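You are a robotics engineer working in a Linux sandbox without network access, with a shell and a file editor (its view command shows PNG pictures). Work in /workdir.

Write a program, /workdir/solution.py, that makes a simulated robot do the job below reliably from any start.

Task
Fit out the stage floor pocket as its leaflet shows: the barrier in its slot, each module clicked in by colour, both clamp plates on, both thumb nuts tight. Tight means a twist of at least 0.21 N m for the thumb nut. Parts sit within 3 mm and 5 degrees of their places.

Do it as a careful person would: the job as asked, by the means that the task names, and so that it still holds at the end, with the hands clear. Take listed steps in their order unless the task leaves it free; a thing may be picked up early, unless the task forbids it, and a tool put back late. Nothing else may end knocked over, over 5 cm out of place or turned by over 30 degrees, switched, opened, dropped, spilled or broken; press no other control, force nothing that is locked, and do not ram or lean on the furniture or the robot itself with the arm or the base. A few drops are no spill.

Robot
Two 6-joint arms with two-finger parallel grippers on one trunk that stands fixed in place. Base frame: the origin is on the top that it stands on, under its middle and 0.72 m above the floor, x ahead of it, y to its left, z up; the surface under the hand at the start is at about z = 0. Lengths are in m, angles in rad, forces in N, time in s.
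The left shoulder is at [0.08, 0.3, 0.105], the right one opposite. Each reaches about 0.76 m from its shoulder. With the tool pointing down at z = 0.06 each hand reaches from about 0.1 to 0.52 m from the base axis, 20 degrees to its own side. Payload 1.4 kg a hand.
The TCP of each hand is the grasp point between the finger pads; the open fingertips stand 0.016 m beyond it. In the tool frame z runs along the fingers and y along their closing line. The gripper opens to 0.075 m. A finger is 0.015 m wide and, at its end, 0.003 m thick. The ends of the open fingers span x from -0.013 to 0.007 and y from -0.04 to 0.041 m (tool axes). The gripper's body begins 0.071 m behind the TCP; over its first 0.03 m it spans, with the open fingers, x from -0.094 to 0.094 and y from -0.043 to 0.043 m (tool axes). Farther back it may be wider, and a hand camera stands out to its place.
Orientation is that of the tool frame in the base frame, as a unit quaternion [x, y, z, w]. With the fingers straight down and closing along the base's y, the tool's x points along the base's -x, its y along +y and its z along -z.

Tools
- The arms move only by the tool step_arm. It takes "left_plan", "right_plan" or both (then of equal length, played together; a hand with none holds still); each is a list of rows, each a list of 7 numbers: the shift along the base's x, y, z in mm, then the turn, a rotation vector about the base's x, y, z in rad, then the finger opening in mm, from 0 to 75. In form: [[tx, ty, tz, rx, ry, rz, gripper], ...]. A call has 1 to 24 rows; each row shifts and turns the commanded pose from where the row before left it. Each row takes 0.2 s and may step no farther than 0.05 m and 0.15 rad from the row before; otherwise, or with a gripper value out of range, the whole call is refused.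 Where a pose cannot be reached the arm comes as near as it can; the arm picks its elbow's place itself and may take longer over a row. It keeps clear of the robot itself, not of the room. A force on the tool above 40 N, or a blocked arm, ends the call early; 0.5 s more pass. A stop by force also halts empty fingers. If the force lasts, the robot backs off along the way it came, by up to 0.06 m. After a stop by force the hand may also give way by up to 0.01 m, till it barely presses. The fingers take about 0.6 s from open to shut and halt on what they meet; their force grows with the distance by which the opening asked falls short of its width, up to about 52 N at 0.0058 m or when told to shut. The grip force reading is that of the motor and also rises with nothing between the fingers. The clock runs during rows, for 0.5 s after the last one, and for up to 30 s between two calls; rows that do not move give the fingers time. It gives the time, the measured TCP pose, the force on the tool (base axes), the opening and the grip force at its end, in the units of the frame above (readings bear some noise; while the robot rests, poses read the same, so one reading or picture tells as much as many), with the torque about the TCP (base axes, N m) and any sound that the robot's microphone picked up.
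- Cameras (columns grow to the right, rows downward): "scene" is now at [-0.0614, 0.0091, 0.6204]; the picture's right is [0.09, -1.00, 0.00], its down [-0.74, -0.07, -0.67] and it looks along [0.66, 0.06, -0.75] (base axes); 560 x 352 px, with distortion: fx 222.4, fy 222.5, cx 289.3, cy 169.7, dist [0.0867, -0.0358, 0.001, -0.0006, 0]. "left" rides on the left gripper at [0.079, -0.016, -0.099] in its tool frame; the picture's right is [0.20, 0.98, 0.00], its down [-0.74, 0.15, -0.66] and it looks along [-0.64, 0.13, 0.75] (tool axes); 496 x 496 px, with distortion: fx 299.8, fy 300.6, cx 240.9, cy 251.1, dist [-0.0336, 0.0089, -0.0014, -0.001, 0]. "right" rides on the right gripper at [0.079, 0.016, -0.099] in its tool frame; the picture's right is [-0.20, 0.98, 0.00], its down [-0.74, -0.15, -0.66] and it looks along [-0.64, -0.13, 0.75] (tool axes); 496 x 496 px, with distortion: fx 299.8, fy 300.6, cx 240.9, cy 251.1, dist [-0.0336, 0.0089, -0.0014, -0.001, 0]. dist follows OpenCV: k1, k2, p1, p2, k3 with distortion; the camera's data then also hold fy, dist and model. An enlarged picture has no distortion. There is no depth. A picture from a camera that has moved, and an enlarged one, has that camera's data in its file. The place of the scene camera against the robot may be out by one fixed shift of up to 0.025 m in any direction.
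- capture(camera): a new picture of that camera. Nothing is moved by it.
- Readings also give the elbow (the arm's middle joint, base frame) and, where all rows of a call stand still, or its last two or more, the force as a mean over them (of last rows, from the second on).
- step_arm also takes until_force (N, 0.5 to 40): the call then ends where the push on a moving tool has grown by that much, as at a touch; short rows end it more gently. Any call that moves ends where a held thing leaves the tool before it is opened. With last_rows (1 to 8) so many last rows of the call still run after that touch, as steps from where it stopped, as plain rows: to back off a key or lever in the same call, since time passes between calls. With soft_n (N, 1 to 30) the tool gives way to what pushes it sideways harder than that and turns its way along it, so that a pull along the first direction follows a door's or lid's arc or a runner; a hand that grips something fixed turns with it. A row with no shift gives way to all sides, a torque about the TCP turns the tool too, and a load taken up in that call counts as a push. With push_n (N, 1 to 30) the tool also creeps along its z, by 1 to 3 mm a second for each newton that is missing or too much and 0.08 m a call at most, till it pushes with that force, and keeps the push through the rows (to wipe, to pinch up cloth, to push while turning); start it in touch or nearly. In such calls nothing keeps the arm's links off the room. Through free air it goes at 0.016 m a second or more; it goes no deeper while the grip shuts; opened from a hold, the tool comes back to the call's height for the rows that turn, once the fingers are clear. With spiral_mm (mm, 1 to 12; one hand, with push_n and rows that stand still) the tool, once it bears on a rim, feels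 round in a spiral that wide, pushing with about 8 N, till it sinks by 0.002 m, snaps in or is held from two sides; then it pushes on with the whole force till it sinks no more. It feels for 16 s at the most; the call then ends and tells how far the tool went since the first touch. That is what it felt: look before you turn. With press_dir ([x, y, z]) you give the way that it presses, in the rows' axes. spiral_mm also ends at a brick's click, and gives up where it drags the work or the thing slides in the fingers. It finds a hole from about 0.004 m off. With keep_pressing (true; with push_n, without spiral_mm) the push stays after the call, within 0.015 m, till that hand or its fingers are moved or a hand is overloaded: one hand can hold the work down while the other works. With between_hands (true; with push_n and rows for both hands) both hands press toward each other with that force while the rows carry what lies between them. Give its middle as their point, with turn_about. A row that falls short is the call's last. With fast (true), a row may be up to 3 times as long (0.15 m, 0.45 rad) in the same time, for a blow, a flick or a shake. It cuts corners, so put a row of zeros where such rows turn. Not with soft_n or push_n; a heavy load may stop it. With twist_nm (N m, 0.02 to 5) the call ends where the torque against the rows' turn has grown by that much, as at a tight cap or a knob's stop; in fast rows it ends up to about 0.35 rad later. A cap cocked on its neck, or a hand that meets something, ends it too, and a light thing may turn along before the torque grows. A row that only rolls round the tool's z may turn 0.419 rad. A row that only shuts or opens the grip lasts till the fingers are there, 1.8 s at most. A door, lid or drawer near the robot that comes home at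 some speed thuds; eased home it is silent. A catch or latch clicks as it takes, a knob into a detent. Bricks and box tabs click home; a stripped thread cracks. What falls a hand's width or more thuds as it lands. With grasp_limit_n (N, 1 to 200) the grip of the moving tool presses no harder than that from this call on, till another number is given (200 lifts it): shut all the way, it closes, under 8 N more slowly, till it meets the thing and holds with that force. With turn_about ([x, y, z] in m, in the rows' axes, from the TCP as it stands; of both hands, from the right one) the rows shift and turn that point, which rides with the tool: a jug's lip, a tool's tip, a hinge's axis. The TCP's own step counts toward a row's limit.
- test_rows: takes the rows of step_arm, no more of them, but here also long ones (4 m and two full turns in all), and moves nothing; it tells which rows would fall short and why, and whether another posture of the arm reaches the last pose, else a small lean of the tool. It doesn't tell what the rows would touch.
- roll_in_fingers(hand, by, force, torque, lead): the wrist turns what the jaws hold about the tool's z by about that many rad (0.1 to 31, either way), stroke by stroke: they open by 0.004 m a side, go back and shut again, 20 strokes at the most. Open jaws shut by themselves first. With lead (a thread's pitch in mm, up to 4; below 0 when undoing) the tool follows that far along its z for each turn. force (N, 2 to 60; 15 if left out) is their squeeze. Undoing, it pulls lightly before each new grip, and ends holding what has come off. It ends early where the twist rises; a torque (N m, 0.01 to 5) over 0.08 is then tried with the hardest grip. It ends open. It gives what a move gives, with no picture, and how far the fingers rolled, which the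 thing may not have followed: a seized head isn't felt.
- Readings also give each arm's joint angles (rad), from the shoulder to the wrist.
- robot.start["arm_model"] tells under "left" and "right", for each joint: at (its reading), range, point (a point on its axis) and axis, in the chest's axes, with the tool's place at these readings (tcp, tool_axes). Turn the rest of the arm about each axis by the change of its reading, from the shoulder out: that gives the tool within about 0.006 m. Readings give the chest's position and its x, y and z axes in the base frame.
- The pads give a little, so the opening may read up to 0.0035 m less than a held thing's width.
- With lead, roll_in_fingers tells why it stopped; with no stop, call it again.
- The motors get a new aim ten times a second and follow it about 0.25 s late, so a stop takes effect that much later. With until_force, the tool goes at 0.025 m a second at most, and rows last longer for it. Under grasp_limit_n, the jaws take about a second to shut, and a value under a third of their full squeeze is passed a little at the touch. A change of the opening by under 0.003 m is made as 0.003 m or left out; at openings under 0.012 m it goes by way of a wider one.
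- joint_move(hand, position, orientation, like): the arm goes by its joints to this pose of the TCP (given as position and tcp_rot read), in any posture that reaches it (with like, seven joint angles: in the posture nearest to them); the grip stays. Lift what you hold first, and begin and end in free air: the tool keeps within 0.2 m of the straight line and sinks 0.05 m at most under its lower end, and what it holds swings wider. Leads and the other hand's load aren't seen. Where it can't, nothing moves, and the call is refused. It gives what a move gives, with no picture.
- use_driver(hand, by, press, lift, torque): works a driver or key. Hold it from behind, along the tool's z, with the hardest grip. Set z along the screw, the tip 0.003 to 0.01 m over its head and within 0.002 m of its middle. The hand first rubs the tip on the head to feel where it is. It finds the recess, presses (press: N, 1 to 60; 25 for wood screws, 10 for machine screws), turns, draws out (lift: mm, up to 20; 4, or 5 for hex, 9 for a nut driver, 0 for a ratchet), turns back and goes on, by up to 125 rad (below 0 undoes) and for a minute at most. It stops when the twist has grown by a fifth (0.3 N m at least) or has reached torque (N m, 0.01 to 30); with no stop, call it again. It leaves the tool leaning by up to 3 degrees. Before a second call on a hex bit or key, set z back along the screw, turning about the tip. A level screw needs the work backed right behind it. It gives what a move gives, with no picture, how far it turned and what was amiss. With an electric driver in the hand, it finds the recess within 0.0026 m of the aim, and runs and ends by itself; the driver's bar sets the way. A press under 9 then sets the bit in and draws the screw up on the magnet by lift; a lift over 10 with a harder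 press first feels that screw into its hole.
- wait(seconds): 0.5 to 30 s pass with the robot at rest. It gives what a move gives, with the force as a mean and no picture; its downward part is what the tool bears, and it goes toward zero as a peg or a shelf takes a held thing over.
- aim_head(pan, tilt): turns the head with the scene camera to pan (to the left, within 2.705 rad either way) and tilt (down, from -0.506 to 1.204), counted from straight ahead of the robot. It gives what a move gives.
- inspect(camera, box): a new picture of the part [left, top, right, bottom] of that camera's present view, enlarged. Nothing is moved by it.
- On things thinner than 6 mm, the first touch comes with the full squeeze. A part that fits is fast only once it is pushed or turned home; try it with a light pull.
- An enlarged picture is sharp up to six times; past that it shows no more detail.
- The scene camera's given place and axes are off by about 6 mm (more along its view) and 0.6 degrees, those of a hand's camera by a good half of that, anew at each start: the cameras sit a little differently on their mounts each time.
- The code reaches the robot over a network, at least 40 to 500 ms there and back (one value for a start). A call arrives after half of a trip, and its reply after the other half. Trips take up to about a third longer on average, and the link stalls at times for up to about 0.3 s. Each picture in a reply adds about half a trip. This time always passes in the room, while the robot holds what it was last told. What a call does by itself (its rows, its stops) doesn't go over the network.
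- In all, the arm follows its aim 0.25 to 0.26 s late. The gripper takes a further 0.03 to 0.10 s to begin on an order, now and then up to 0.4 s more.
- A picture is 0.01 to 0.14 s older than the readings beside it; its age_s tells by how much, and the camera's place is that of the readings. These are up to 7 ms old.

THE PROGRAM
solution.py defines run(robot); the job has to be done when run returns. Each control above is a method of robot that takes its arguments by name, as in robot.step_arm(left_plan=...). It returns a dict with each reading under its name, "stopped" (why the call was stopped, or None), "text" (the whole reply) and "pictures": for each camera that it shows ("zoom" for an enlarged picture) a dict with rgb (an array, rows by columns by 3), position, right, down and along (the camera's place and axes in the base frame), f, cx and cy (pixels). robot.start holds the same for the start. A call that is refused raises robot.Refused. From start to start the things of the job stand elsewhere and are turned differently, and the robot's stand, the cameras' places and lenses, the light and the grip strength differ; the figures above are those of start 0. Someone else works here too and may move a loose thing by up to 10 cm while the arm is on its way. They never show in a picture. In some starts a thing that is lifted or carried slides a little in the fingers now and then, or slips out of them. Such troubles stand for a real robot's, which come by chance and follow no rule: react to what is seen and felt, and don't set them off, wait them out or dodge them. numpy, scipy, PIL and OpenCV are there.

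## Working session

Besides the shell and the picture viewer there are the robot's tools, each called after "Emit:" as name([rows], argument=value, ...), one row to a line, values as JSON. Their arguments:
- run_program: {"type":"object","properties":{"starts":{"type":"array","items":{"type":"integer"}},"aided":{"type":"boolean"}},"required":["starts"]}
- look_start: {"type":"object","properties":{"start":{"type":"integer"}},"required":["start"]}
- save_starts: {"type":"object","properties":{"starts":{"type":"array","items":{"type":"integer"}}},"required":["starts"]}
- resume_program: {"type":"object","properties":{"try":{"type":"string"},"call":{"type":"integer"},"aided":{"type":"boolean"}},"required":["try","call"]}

Start 0 reads:
time: 0.0
left_position: [0.3976, 0.2918, 0.1152]
left_tcp_rot: [-0.005, 1.0, -0.01, -0.003]
left_contact_force: [-0.8, 0.6, -0.1]
left_moment: [0.0, 0.03, -0.03]
left_finger_gap: 0.0749
left_finger_force: 0.0
left_joint angles: [0.012, 0.433, 0.0, 1.337, 1.377, 1.552, 0.021]
left_elbow: [0.1912, 0.2978, 0.3449]
right_position: [0.3996, -0.294, 0.1224]
right_tcp_rot: [-0.01, 1.0, 0.009, -0.004]
right_contact_force: [0.9, -1.1, -0.1]
right_moment: [0.02, -0.01, -0.04]
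right_finger_gap: 0.0749
right_finger_force: 0.2
right_joint angles: [0.01, 0.445, 0.0, 1.29, 1.414, 1.553, -0.009]
right_elbow: [0.194, -0.2991, 0.3429]
chest position: [0.0, -0.0001, 0.1051]
chest axes: [[1.0, 0.0, 0.0], [0.0, 1.0, 0.0], [0.0, 0.0, 1.0]]
head pan, tilt: [0.091, 0.843]
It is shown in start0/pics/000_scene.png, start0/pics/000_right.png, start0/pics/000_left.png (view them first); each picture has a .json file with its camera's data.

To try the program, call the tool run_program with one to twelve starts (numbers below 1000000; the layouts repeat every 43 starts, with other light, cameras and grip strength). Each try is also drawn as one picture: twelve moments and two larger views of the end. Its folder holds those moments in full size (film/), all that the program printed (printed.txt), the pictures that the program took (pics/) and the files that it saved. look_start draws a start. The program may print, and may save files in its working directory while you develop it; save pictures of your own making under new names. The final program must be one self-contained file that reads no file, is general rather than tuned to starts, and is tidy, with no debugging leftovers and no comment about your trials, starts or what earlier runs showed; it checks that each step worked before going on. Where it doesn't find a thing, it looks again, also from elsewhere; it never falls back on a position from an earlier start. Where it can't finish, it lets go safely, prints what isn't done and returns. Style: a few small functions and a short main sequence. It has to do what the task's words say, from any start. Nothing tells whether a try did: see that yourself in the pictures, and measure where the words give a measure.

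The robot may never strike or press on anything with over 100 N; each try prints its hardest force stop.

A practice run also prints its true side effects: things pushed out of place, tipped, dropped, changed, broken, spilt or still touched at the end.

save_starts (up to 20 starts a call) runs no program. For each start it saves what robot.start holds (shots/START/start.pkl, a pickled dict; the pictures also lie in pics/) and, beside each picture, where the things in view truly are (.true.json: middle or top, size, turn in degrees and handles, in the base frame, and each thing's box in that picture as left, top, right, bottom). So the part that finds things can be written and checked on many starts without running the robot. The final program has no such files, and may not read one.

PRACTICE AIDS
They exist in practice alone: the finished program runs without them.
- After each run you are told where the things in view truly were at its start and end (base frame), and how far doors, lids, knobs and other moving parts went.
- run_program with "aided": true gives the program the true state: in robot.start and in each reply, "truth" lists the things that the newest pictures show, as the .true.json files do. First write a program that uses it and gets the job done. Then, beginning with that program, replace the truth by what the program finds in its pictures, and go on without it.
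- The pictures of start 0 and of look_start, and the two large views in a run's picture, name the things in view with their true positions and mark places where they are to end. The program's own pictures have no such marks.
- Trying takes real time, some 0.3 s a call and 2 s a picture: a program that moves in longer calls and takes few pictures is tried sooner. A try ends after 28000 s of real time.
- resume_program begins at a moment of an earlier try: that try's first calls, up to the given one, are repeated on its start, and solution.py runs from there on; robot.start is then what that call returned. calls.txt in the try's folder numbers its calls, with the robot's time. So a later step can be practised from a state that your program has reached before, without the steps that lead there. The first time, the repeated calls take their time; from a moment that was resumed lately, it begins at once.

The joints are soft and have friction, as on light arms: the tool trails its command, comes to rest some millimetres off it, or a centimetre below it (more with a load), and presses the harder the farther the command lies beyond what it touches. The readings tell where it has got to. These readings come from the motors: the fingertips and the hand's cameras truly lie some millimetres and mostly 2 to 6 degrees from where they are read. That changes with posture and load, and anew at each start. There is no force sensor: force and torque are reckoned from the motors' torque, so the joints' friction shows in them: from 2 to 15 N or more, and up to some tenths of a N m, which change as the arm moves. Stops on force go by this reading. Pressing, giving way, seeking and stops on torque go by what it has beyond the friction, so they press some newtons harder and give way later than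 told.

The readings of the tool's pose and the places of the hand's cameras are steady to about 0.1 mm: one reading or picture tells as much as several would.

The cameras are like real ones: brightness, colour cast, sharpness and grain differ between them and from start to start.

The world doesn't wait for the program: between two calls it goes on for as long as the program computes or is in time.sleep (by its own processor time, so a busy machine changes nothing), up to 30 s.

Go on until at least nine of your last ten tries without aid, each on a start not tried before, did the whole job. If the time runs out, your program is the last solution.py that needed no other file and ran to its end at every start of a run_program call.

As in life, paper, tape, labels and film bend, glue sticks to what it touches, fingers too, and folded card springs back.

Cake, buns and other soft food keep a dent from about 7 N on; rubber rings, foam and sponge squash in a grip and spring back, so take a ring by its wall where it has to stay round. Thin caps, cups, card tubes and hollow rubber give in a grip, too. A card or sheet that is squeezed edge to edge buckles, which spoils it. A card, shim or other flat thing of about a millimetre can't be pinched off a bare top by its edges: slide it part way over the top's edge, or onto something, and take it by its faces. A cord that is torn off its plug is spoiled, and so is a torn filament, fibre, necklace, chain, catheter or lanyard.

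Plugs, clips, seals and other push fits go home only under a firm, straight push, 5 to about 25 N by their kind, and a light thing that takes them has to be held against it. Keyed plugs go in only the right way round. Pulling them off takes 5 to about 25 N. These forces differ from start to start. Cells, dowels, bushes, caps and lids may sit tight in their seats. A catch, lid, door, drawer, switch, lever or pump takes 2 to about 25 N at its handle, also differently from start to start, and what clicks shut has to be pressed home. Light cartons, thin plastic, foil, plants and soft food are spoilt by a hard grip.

```bash
cd /workdir && ls -laR . | head -50 && cat start0/pics/*.json; nproc; free -g
```

```text
.:
total 16
drwxr-xr-x  4 agent agent 4096 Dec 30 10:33 .
drwxr-xr-x 22 root  root  4096 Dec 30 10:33 ..
drwxr-xr-x  2 agent agent 4096 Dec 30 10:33 pics
drwxr-xr-x  3 agent agent 4096 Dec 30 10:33 start0

./pics:
total 8
drwxr-xr-x 2 agent agent 4096 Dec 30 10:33 .
drwxr-xr-x 4 agent agent 4096 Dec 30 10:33 ..

./start0:
total 12
drwxr-xr-x 3 agent agent 4096 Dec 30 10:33 .
drwxr-xr-x 4 agent agent 4096 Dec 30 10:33 ..
drwxr-xr-x 2 agent agent 4096 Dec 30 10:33 pics

./start0/pics:
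total 1064
drwxr-xr-x 2 agent agent   4096 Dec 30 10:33 .
drwxr-xr-x 3 agent agent   4096 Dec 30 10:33 ..
-rw-r--r-- 1 agent agent    275 Jan  1  1970 000_left.json
-rw-r--r-- 1 agent agent 352817 Jan  1  1970 000_left.png
-rw-r--r-- 1 agent agent    277 Jan  1  1970 000_right.json
-rw-r--r-- 1 agent agent 359686 Jan  1  1970 000_right.png
-rw-r--r-- 1 agent agent    276 Jan  1  1970 000_scene.json
-rw-r--r-- 1 agent agent 348760 Jan  1  1970 000_scene.png
{"position": [0.3196, 0.2771, 0.2158], "right": [-0.2131, 0.9768, -0.0182], "down": [0.74, 0.1736, 0.6497], "along": [0.6379, 0.125, -0.7599], "f": 299.8, "cx": 240.9, "cy": 251.1, "fy": 300.6, "dist": [-0.0336, 0.0089, -0.0014, -0.001, 0], "model": "radial", "age_s": 0.043}{"position": [0.3211, -0.2801, 0.2231], "right": [0.1821, 0.9831, 0.0151], "down": [0.746, -0.1482, 0.6493], "along": [0.6406, -0.107, -0.7604], "f": 299.8, "cx": 240.9, "cy": 251.1, "fy": 300.6, "dist": [-0.0336, 0.0089, -0.0014, -0.001, 0], "model": "radial", "age_s": 0.048}{"position": [-0.0614, 0.0091, 0.6204], "right": [0.0915, -0.9958, 0.0], "down": [-0.7437, -0.0683, -0.665], "along": [0.6622, 0.0608, -0.7468], "f": 222.4, "cx": 289.3, "cy": 169.7, "fy": 222.5, "dist": [0.0867, -0.0358, 0.001, -0.0006, 0], "model": "radial", "age_s": 0.017}2
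               total        used        free      shared  buff/cache   available
Mem:               3           0           3           0           0           3
Swap:              0           0           0
```

View /workdir/start0/pics/000_scene.png

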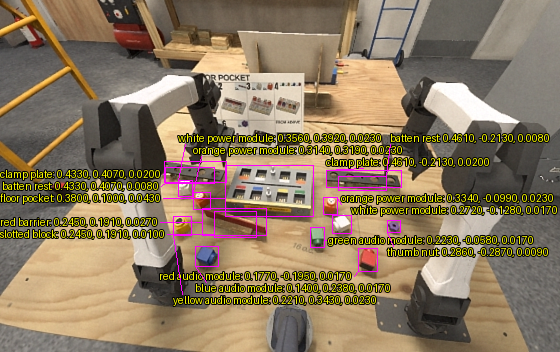

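View /workdir/start0/pics/000_right.png

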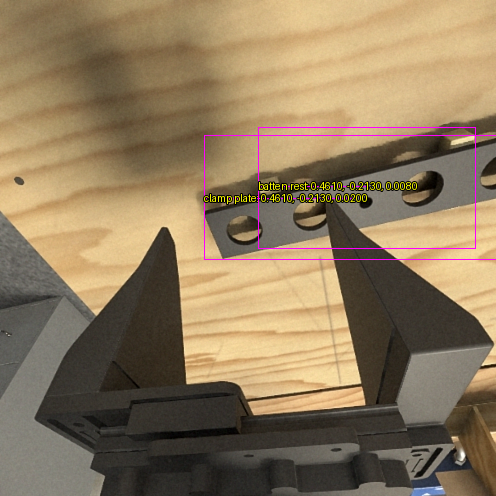

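View /workdir/start0/pics/000_left.png

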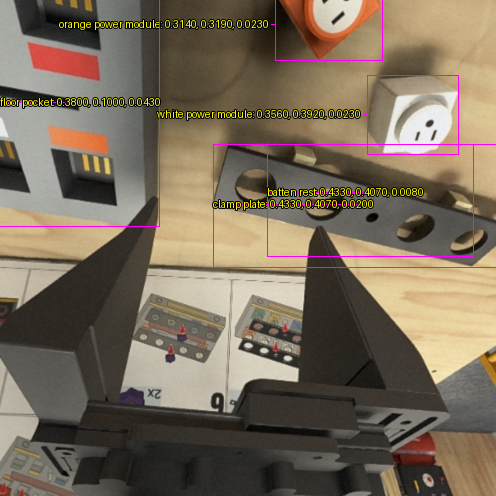

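Emit:
save_starts(starts=[0,1,2,3,4,5,6,7,8,9,10,11,12,13,14,15,16,17,18,19])

```text
shots/0: start.pkl, pics/000_scene.true.json, pics/000_right.true.json, pics/000_left.true.json
shots/1: start.pkl, pics/000_scene.true.json, pics/000_right.true.json, pics/000_left.true.json
shots/2: start.pkl, pics/000_scene.true.json, pics/000_right.true.json, pics/000_left.true.json
shots/3: start.pkl, pics/000_scene.true.json, pics/000_right.true.json, pics/000_left.true.json
shots/4: start.pkl, pics/000_scene.true.json, pics/000_right.true.json, pics/000_left.true.json
shots/5: start.pkl, pics/000_scene.true.json, pics/000_right.true.json, pics/000_left.true.json
shots/6: start.pkl, pics/000_scene.true.json, pics/000_right.true.json, pics/000_left.true.json
shots/7: start.pkl, pics/000_scene.true.json, pics/000_right.true.json, pics/000_left.true.json
shots/8: start.pkl, pics/000_scene.true.json, pics/000_right.true.json, pics/000_left.true.json
shots/9: start.pkl, pics/000_scene.true.json, pics/000_right.true.json, pics/000_left.true.json
shots/10: start.pkl, pics/000_scene.true.json, pics/000_right.true.json, pics/000_left.true.json
shots/11: start.pkl, pics/000_scene.true.json, pics/000_right.true.json, pics/000_left.true.json
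shots/12: start.pkl, pics/000_scene.true.json, pics/000_right.true.json, pics/000_left.true.json
shots/13: start.pkl, pics/000_scene.true.json, pics/000_right.true.json, pics/000_left.true.json
shots/14: start.pkl, pics/000_scene.true.json, pics/000_right.true.json, pics/000_left.true.json
shots/15: start.pkl, pics/000_scene.true.json, pics/000_right.true.json, pics/000_left.true.json
shots/16: start.pkl, pics/000_scene.true.json, pics/000_right.true.json, pics/000_left.true.json
shots/17: start.pkl, pics/000_scene.true.json, pics/000_right.true.json, pics/000_left.true.json
shots/18: start.pkl, pics/000_scene.true.json, pics/000_right.true.json, pics/000_left.true.json
shots/19: start.pkl, pics/000_scene.true.json, pics/000_right.true.json, pics/000_left.true.json
```

Emit:
look_start(start=1)

```text
time: 0.0
left_position: [0.2226, 0.618, 0.1086]
left_tcp_rot: [-0.01, 1.0, 0.012, 0.008]
left_contact_force: [-0.2, -0.5, -0.9]
left_moment: [0.02, -0.01, -0.01]
left_finger_gap: 0.075
left_finger_force: 0.0
left_joint angles: [-0.997, 0.393, 0.0, 1.417, 1.304, 1.571, -0.976]
left_elbow: [0.1261, 0.4008, 0.3489]
right_position: [0.3999, -0.2929, 0.1246]
right_tcp_rot: [0.004, 1.0, 0.008, 0.0]
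right_contact_force: [0.4, -0.8, -0.4]
right_moment: [0.02, -0.02, 0.0]
right_finger_gap: 0.075
right_finger_force: 0.0
right_joint angles: [0.01, 0.44, 0.0, 1.286, 1.414, 1.555, 0.019]
right_elbow: [0.1931, -0.299, 0.344]
chest position: [-0.0001, -0.0001, 0.1049]
chest axes: [[1.0, 0.0, 0.0], [0.0, 1.0, 0.0], [0.0, 0.0, 1.0]]
head pan, tilt: [0.202, 0.997]
pictures: runs/002_start1/pics/000_scene.png, runs/002_start1/pics/000_right.png, runs/002_start1/pics/000_left.png
```

```bash
cd /workdir && ls -R shots/0 runs; cat shots/0/pics/000_scene.true.json; echo; python3 -c "
import pickle
d=pickle.load(open('shots/0/start.pkl','rb'))
for k,v in d.items():
    if k=='pictures':
        for c,p in v.items(): print(c,{a:(b if a!='rgb' else b.shape) for a,b in p.items()})
    else: print(k,':',v)
"; python3 -c "import cv2,scipy,numpy,sys;print(cv2.__version__,scipy.__version__,numpy.__version__,sys.version)"; pip list 2>/dev/null
```

```text
runs:
002_start1

runs/002_start1:
pics

runs/002_start1/pics:
000_left.json
000_left.png
000_right.json
000_right.png
000_scene.json
000_scene.png

shots/0:
pics
start.pkl

shots/0/pics:
000_left.json
000_left.png
000_left.true.json
000_right.json
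000_right.png
000_right.true.json
000_scene.json
000_scene.png
000_scene.true.json
{"time_s": 0.0, "things": [{"name": "red barrier", "centre": [0.245, 0.191, 0.027], "size": [0.2, 0.004, 0.042], "yaw": -102.0, "tilt": 0, "foot_top_z": [0.006, 0.048], "box": [202, 208, 266, 235]}, {"name": "clamp plate", "centre": [0.433, 0.407, 0.02], "size": [0.25, 0.048, 0.007], "yaw": -95.0, "tilt": 0, "foot_top_z": [0.016, 0.023], "box": [164, 161, 226, 182]}, {"name": "clamp plate", "centre": [0.461, -0.213, 0.02], "size": [0.25, 0.048, 0.007], "yaw": -90.0, "tilt": 0, "foot_top_z": [0.016, 0.023], "box": [326, 170, 401, 187]}, {"name": "red audio module", "centre": [0.177, -0.195, 0.017], "size": [0.034, 0.034, 0.046], "yaw": -16.0, "tilt": 90, "foot_top_z": [0.0, 0.034], "box": [358, 248, 377, 271]}, {"name": "blue audio module", "centre": [0.14, 0.238, 0.017], "size": [0.034, 0.034, 0.046], "yaw": -103.0, "tilt": 90, "foot_top_z": [0.0, 0.034], "box": [195, 246, 218, 266]}, {"name": "yellow audio module", "centre": [0.221, 0.343, 0.023], "size": [0.034, 0.034, 0.046], "yaw": -49.0, "tilt": 0, "foot_top_z": [0.0, 0.046], "box": [173, 216, 191, 235]}, {"name": "green audio module", "centre": [0.223, -0.058, 0.017], "size": [0.034, 0.034, 0.046], "yaw": -171.0, "tilt": 90, "foot_top_z": [0.0, 0.034], "box": [310, 227, 324, 247]}, {"name": "orange power module", "centre": [0.314, 0.319, 0.023], "size": [0.034, 0.034, 0.046], "yaw": -128.0, "tilt": 0, "foot_top_z": [0.0, 0.046], "box": [193, 192, 210, 209]}, {"name": "white power module", "centre": [0.272, -0.128, 0.017], "size": [0.034, 0.034, 0.046], "yaw": 121.0, "tilt": 90, "foot_top_z": [0.0, 0.034], "box": [332, 215, 351, 233]}, {"name": "white power module", "centre": [0.356, 0.392, 0.023], "size": [0.034, 0.034, 0.046], "yaw":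 -74.0, "tilt": 0, "foot_top_z": [0.0, 0.046], "box": [178, 180, 192, 196]}, {"name": "orange power module", "centre": [0.334, -0.099, 0.023], "size": [0.034, 0.034, 0.046], "yaw": -100.0, "tilt": 0, "foot_top_z": [0.0, 0.046], "box": [323, 197, 337, 214]}, {"name": "thumb nut", "centre": [0.286, -0.287, 0.009], "size": [0.031, 0.031, 0.018], "yaw": -169.0, "tilt": 0, "foot_top_z": [0.0, 0.018], "box": [387, 220, 400, 232]}, {"name": "batten rest", "centre": [0.461, -0.213, 0.008], "size": [0.16, 0.06, 0.016], "yaw": -90.0, "tilt": 0, "foot_top_z": [0.0, 0.016], "box": [338, 176, 386, 190]}, {"name": "batten rest", "centre": [0.433, 0.407, 0.008], "size": [0.16, 0.06, 0.016], "yaw": -95.0, "tilt": 0, "foot_top_z": [0.0, 0.016], "box": [165, 167, 214, 183]}, {"name": "slotted block", "centre": [0.245, 0.191, 0.01], "size": [0.12, 0.04, 0.02], "yaw": -102.0, "tilt": 0, "foot_top_z": [0.0, 0.02], "box": [214, 211, 256, 237]}, {"name": "floor pocket", "centre": [0.38, 0.1, 0.043], "size": [0.27, 0.16, 0.086], "yaw": -90.0, "tilt": 0, "foot_top_z": [0.0, 0.086], "box": [225, 165, 313, 216]}]}
stopped : None
text : time: 0.0
left_position: [0.3976, 0.2918, 0.1152]
left_tcp_rot: [-0.005, 1.0, -0.01, -0.003]
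left_contact_force: [-0.8, 0.6, -0.1]
left_moment: [0.0, 0.03, -0.03]
left_finger_gap: 0.0749
left_finger_force: 0.0
left_joint angles: [0.012, 0.433, 0.0, 1.337, 1.377, 1.552, 0.021]
left_elbow: [0.1912, 0.2978, 0.3449]
right_position: [0.3996, -0.294, 0.1224]
right_tcp_rot: [-0.01, 1.0, 0.009, -0.004]
right_contact_force: [0.9, -1.1, -0.1]
right_moment: [0.02, -0.01, -0.04]
right_finger_gap: 0.0749
right_finger_force: 0.2
right_joint angles: [0.01, 0.445, 0.0, 1.29, 1.414, 1.553, -0.009]
right_elbow: [0.194, -0.2991, 0.3429]
chest position: [0.0, -0.0001, 0.1051]
chest axes: [[1.0, 0.0, 0.0], [0.0, 1.0, 0.0], [0.0, 0.0, 1.0]]
head pan, tilt: [0.091, 0.843]
time : 0.0
left_position : [0.3976, 0.2918, 0.1152]
left_tcp_rot : [-0.005, 1.0, -0.01, -0.003]
left_contact_force : [-0.8, 0.6, -0.1]
left_moment : [0.0, 0.03, -0.03]
left_finger_gap : 0.0749
left_finger_force : 0.0
left_joint angles : [0.012, 0.433, 0.0, 1.337, 1.377, 1.552, 0.021]
left_elbow : [0.1912, 0.2978, 0.3449]
right_position : [0.3996, -0.294, 0.1224]
right_tcp_rot : [-0.01, 1.0, 0.009, -0.004]
right_contact_force : [0.9, -1.1, -0.1]
right_moment : [0.02, -0.01, -0.04]
right_finger_gap : 0.0749
right_finger_force : 0.2
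right_joint angles : [0.01, 0.445, 0.0, 1.29, 1.414, 1.553, -0.009]
right_elbow : [0.194, -0.2991, 0.3429]
chest position : [0.0, -0.0001, 0.1051]
chest axes : [[1.0, 0.0, 0.0], [0.0, 1.0, 0.0], [0.0, 0.0, 1.0]]
head pan, tilt : [0.091, 0.843]
scene {'position': array([-0.0614,  0.0091,  0.6204]), 'right': array([ 0.0915, -0.9958,  0.    ]), 'down': array([-0.7437, -0.0683, -0.665 ]), 'along': array([ 0.6622,  0.0608, -0.7468]), 'f': 222.4, 'cx': 289.3, 'cy': 169.7, 'fy': 222.5, 'dist': array([ 0.0867, -0.0358,  0.001 , -0.0006,  0.    ]), 'model': 'radial', 'age_s': 0.017, 'rgb': (352, 560, 3)}
right {'position': array([ 0.3211, -0.2801,  0.2231]), 'right': array([0.1821, 0.9831, 0.0151]), 'down': array([ 0.746 , -0.1482,  0.6493]), 'along': array([ 0.6406, -0.107 , -0.7604]), 'f': 299.8, 'cx': 240.9, 'cy': 251.1, 'fy': 300.6, 'dist': array([-0.0336,  0.0089, -0.0014, -0.001 ,  0.    ]), 'model': 'radial', 'age_s': 0.048, 'rgb': (496, 496, 3)}
left {'position': array([0.3196, 0.2771, 0.2158]), 'right': array([-0.2131,  0.9768, -0.0182]), 'down': array([0.74  , 0.1736, 0.6497]), 'along': array([ 0.6379,  0.125 , -0.7599]), 'f': 299.8, 'cx': 240.9, 'cy': 251.1, 'fy': 300.6, 'dist': array([-0.0336,  0.0089, -0.0014, -0.001 ,  0.    ]), 'model': 'radial', 'age_s': 0.043, 'rgb': (496, 496, 3)}
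arm_model : {'left': {'at': [0.01204, 0.43284, 0.0, 1.33622, 1.37706, 1.55212, 0.02025], 'range': [[-2.58309, 3.01942], [-1.53589, 2.05949], [0.0, 0.0], [0.03491, 3.05433], [-1.53589, 1.53589], [0.03491, 3.10669], [-2.05949, 2.05949]], 'point': [[0.06, 0.3, -0.0409], [0.08, 0.2997, 0.0], [0.08, 0.2997, 0.0], [0.1907, 0.2984, 0.2397], [0.4427, 0.2954, 0.2503], [0.4819, 0.2949, 0.1761], [0.4422, 0.2947, 0.141]], 'axis': [[0.0, 0.0, -1.0], [0.012, 0.9999, 0.0], [0.0, 0.0, 0.0], [0.012, 0.9999, 0.0], [0.012, 0.9999, 0.0], [0.9999, -0.012, -0.0045], [0.0047, 0.0187, 0.9998]], 'slides': [False, False, False, False, False, False, False], 'tcp': [0.3976, 0.2919, 0.0102], 'tool_axes': [[-1.0, -0.0082, 0.0049], [-0.0083, 0.9998, -0.0186], [-0.0047, -0.0187, -0.9998]]}, 'right': {'at': [0.00995, 0.44541, 0.0, 1.28962, 1.41302, 1.55317, -0.0089], 'range': [[-2.58309, 3.01942], [-1.53589, 2.05949], [0.0, 0.0], [0.03491, 3.05433], [-1.53589, 1.53589], [0.03491, 3.10669], [-2.05949, 2.05949]], 'point': [[0.06, -0.3, -0.0409], [0.08, -0.2998, 0.0], [0.08, -0.2998, 0.0], [0.1937, -0.2986, 0.2383], [0.4452, -0.2961, 0.2574], [0.4842, -0.2958, 0.1832], [0.4445, -0.2955, 0.1481]], 'axis': [[0.0, 0.0, 1.0], [-0.01, 1.0, 0.0], [0.0, 0.0, 0.0], [-0.01, 1.0, 0.0], [-0.01, 1.0, 0.0], [-0.9999, -0.01, 0.0064], [-0.0066, 0.0176, -0.9998]], 'slides': [False, False, False, False, False, False, False], 'tcp': [0.3997, -0.294, 0.0174], 'tool_axes': [[-0.9998, -0.0189, 0.0062], [-0.0188, 0.9997, 0.0178], [-0.0066, 0.0176, -0.9998]]}}
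4.12.0 1.16.1 2.3.5 3.13.15 (main, Aug  5 2026, 12:25:43) [GCC 15.3.0]
```

View /workdir/runs/002_start1/pics/000_scene.png

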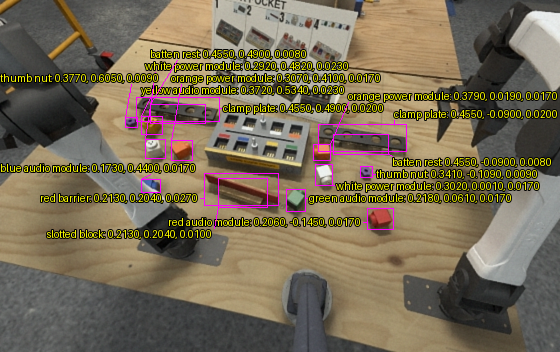

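```bash
cd /workdir && cat > solution.py <<'EOF'
import numpy as np, pickle
def run(robot):
    print(robot.start.get('truth'))
    for box in ([170,55,320,165],[180,65,250,125],[240,65,310,125],[180,110,250,160],[220,155,320,225],[160,155,250,275],[300,160,410,275]):
        r=robot.inspect(camera='scene',box=box)
        print({k:(v if k!='rgb' else v.shape) for k,v in r['pictures']['zoom'].items()})
        print(r['text'])
    r=robot.capture(camera='left')
    print(r.keys(), r['text'])
    r=robot.inspect(camera='left',box=[0,0,160,230])
    r=robot.inspect(camera='left',box=[260,0,470,170])
EOF
```

```text
(no output)
```

Emit:
run_program(starts=[0], aided=true)

```text
start 0: the program ran to its end; ended at 1 s after 10 calls; force stops 0; side effects: none; picture: runs/003_start0/film.png
truly, at the start (base frame, m): red barrier middle [0.245, 0.191, 0.027], turned -102.0 degrees; clamp plate middle [0.433, 0.407, 0.02], turned -95.0 degrees; clamp plate middle [0.461, -0.213, 0.02], turned -90.0 degrees; red audio module middle [0.177, -0.195, 0.017], turned -16.0 degrees; blue audio module middle [0.14, 0.238, 0.017], turned -103.0 degrees; yellow audio module middle [0.221, 0.343, 0.023], turned -49.0 degrees; green audio module middle [0.223, -0.058, 0.017], turned -171.0 degrees; orange power module middle [0.314, 0.319, 0.023], turned -128.0 degrees; white power module middle [0.272, -0.128, 0.017], turned 121.0 degrees; white power module middle [0.356, 0.392, 0.023], turned -74.0 degrees; orange power module middle [0.334, -0.099, 0.023], turned -100.0 degrees; thumb nut middle [0.286, -0.287, 0.009], turned -169.0 degrees; batten rest middle [0.461, -0.213, 0.008], turned -90.0 degrees; batten rest middle [0.433, 0.407, 0.008], turned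 -95.0 degrees; slotted block middle [0.245, 0.191, 0.01], turned -102.0 degrees; floor pocket middle [0.38, 0.1, 0.043], turned -90.0 degrees
truly, at the end (base frame, m): red barrier middle [0.245, 0.191, 0.027], turned -102.0 degrees; clamp plate middle [0.433, 0.407, 0.02], turned -95.0 degrees; clamp plate middle [0.461, -0.213, 0.02], turned -90.0 degrees; red audio module middle [0.177, -0.195, 0.017], turned -16.0 degrees; blue audio module middle [0.14, 0.238, 0.017], turned -103.0 degrees; yellow audio module middle [0.221, 0.343, 0.023], turned -49.0 degrees; green audio module middle [0.223, -0.058, 0.017], turned -171.0 degrees; orange power module middle [0.314, 0.319, 0.023], turned -128.0 degrees; white power module middle [0.272, -0.128, 0.017], turned 121.0 degrees; white power module middle [0.356, 0.392, 0.023], turned -74.0 degrees; orange power module middle [0.334, -0.099, 0.023], turned -100.0 degrees; thumb nut middle [0.286, -0.287, 0.009], turned -169.0 degrees; batten rest middle [0.461, -0.213, 0.008], turned -90.0 degrees; batten rest middle [0.433, 0.407, 0.008], turned -95.0 degrees; slotted block middle [0.245, 0.191, 0.01], turned -102.0 degrees; floor pocket middle [0.38, 0.1, 0.043], turned -90.0 degrees
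_z': [0.0, 0.016]}, {'name': 'slotted block', 'centre': [0.245, 0.191, 0.01], 'size': [0.12, 0.04, 0.02], 'yaw': -102.0, 'tilt': 0, 'foot_top_z': [0.0, 0.02]}, {'name': 'floor pocket', 'centre': [0.38, 0.1, 0.043], 'size': [0.27, 0.16, 0.086], 'yaw': -90.0, 'tilt': 0, 'foot_top_z': [0.0, 0.086]}]
{'position': array([-0.0614,  0.0091,  0.6204]), 'right': array([ 0.0915, -0.9958,  0.    ]), 'down': array([-0.7437, -0.0683, -0.665 ]), 'along': array([ 0.6622,  0.0608, -0.7468]), 'f': 721.8, 'cx': 419.5, 'cy': 364.9, 'age_s': 0.044, 'rgb': (350, 560, 3)}
3.25 times; it has an f, cx and cy of its own
{'position': array([-0.0614,  0.0091,  0.6204]), 'right': array([ 0.0915, -0.9958,  0.    ]), 'down': array([-0.7437, -0.0683, -0.665 ]), 'along': array([ 0.6622,  0.0608, -0.7468]), 'f': 1320.7, 'cx': 712.1, 'cy': 610.3, 'age_s': 0.024, 'rgb': (350, 560, 3)}
5.94 times; it has an f, cx and cy of its own
{'position': array([-0.0614,  0.0091,  0.6204]), 'right': array([ 0.0915, -0.9958,  0.    ]), 'down': array([-0.7437, -0.0683, -0.665 ]), 'along': array([ 0.6622,  0.0608, -0.7468]), 'f': 1326.3, 'cx': 364.2, 'cy': 614.4, 'age_s': 0.034, 'rgb': (350, 560, 3)}
5.96 times; it has an f, cx and cy of its own
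{'position': array([-0.0614,  0.0091,  0.6204]), 'right': array([ 0.0915, -0.9958,  0.    ]), 'down': array([-0.7437, -0.0683, -0.665 ]), 'along': array([ 0.6622,  0.0608, -0.7468]), 'f': 1567.7, 'cx': 795.3, 'cy': 417.1, 'age_s': 0.025, 'rgb': (350, 560, 3)}
7.05 times; it has an f, cx and cy of its own
{'position': array([-0.0614,  0.0091,  0.6204]), 'right': array([ 0.0915, -0.9958,  0.    ]), 'down': array([-0.7437, -0.0683, -0.665 ]), 'along': array([ 0.6622,  0.0608, -0.7468]), 'f': 1119.2, 'cx': 375.7, 'cy': 73.7, 'age_s': 0.038, 'rgb': (350, 560, 3)}
5.03 times; it has an f, cx and cy of its own
{'position': array([-0.0614,  0.0091,  0.6204]), 'right': array([ 0.0915, -0.9958,  0.    ]), 'down': array([-0.7437, -0.0683, -0.665 ]), 'along': array([ 0.6622,  0.0608, -0.7468]), 'f': 660.8, 'cx': 524.3, 'cy': 43.5, 'age_s': 0.018, 'rgb': (350, 560, 3)}
2.97 times; it has an f, cx and cy of its own
{'position': array([-0.0614,  0.0091,  0.6204]), 'right': array([ 0.0915, -0.9958,  0.    ]), 'down': array([-0.7437, -0.0683, -0.665 ]), 'along': array([ 0.6622,  0.0608, -0.7468]), 'f': 688.5, 'cx': 80.6, 'cy': 29.9, 'age_s': 0.032, 'rgb': (350, 560, 3)}
3.10 times; it has an f, cx and cy of its own
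dict_keys(['stopped', 'text', 'taken', 'truth', 'pictures']) taken
```

```bash
cd /workdir && ls -R runs/003_start0; cat runs/003_start0/calls.txt; cat > /workdir/mont.py <<'EOF'
import sys
from PIL import Image
def mont(files,out,cols=2,scale=1.0):
    ims=[Image.open(f).convert('RGB') if isinstance(f,str) else Image.fromarray(f) for f in files]
    ims=[i.resize((int(i.width*scale),int(i.height*scale)),Image.LANCZOS) for i in ims]
    w=max(i.width for i in ims);h=max(i.height for i in ims)
    rows=(len(ims)+cols-1)//cols
    M=Image.new('RGB',(w*cols,h*rows))
    for k,i in enumerate(ims): M.paste(i,((k%cols)*w,(k//cols)*h))
    M.save(out)
if __name__=='__main__':
    mont(sys.argv[4:],sys.argv[1],int(sys.argv[2]),float(sys.argv[3]))
EOF
python3 mont.py /tmp/m.png 2 1.4 $(ls runs/003_start0/pics/*zoom*.png | head -4)
```

```text
runs/003_start0:
calls.txt
film
film.png
pics
printed.txt
solution.py

runs/003_start0/film:
00_0s.png
01_0s.png
02_0s.png
03_0s.png
04_0s.png
05_0s.png
06_1s.png
07_1s.png
08_1s.png
09_1s.png
10_1s.png
11_1s.png

runs/003_start0/pics:
000_left.json
000_left.png
000_right.json
000_right.png
000_scene.json
000_scene.png
001_zoom.json
001_zoom.png
002_zoom.json
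002_zoom.png
003_zoom.json
003_zoom.png
004_zoom.json
004_zoom.png
005_zoom.json
005_zoom.png
006_zoom.json
006_zoom.png
007_zoom.json
007_zoom.png
008_left.json
008_left.png
009_zoom.json
009_zoom.png
010_zoom.json
010_zoom.png
1 0.1 s inspect
2 0.1 s inspect
3 0.2 s inspect
4 0.3 s inspect
5 0.4 s inspect
6 0.5 s inspect
7 0.6 s inspect
8 0.7 s capture
9 0.7 s inspect
10 0.8 s inspect
```

View /tmp/m.png

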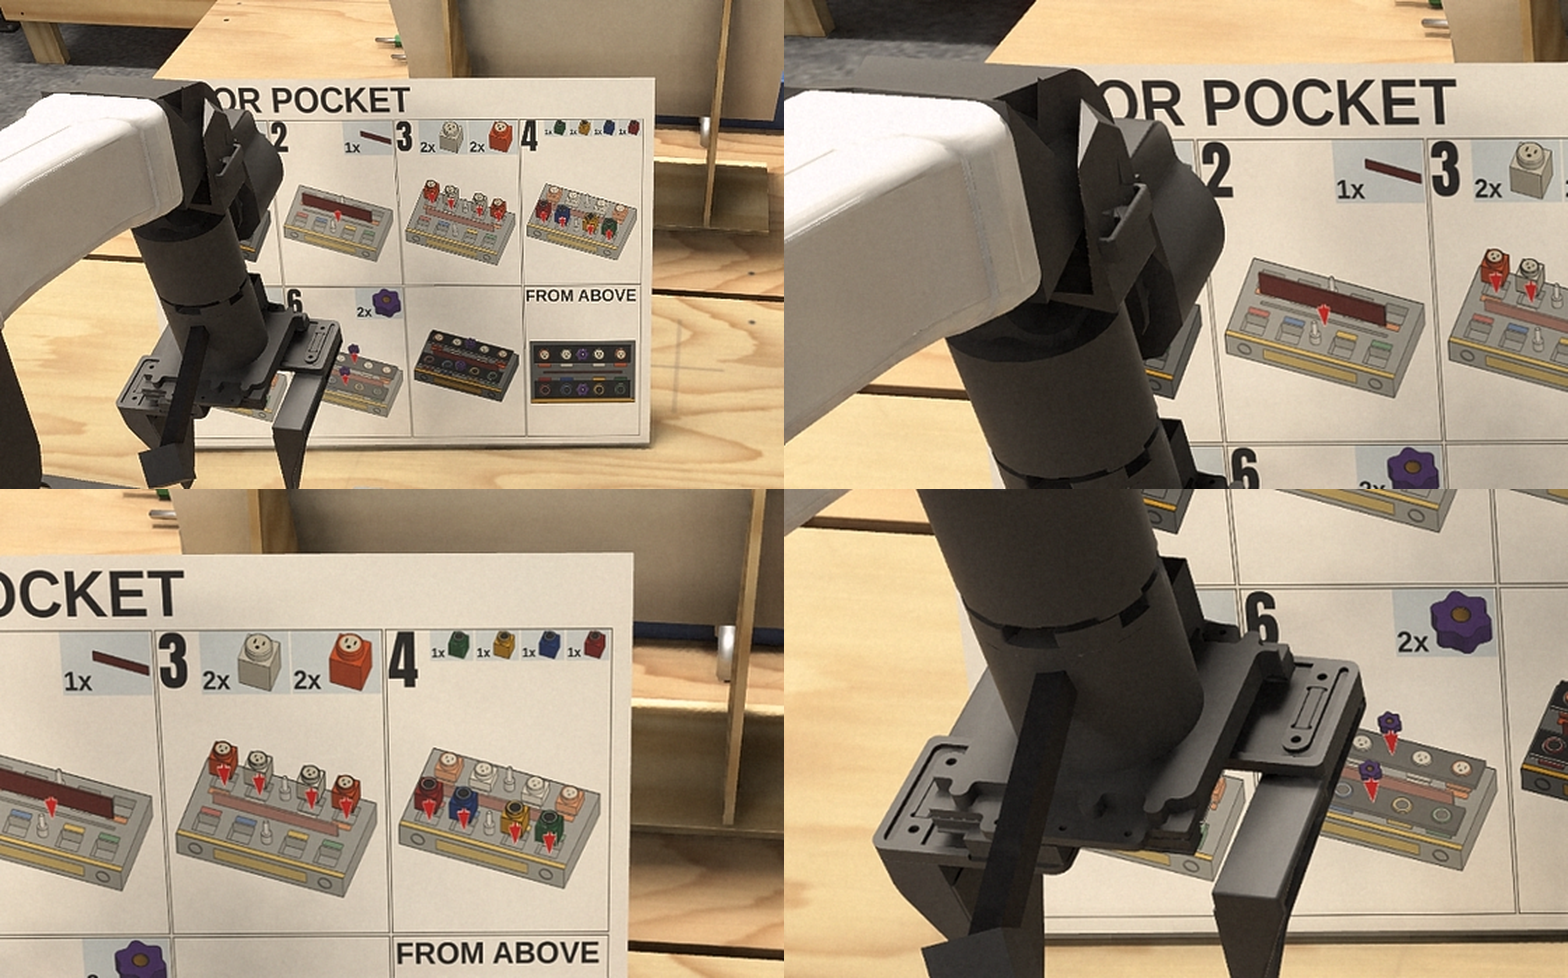

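```bash
cd /workdir; python3 mont.py /tmp/m.png 2 1.4 runs/003_start0/pics/00[5679]_zoom.png
```

```text
(no output)
```

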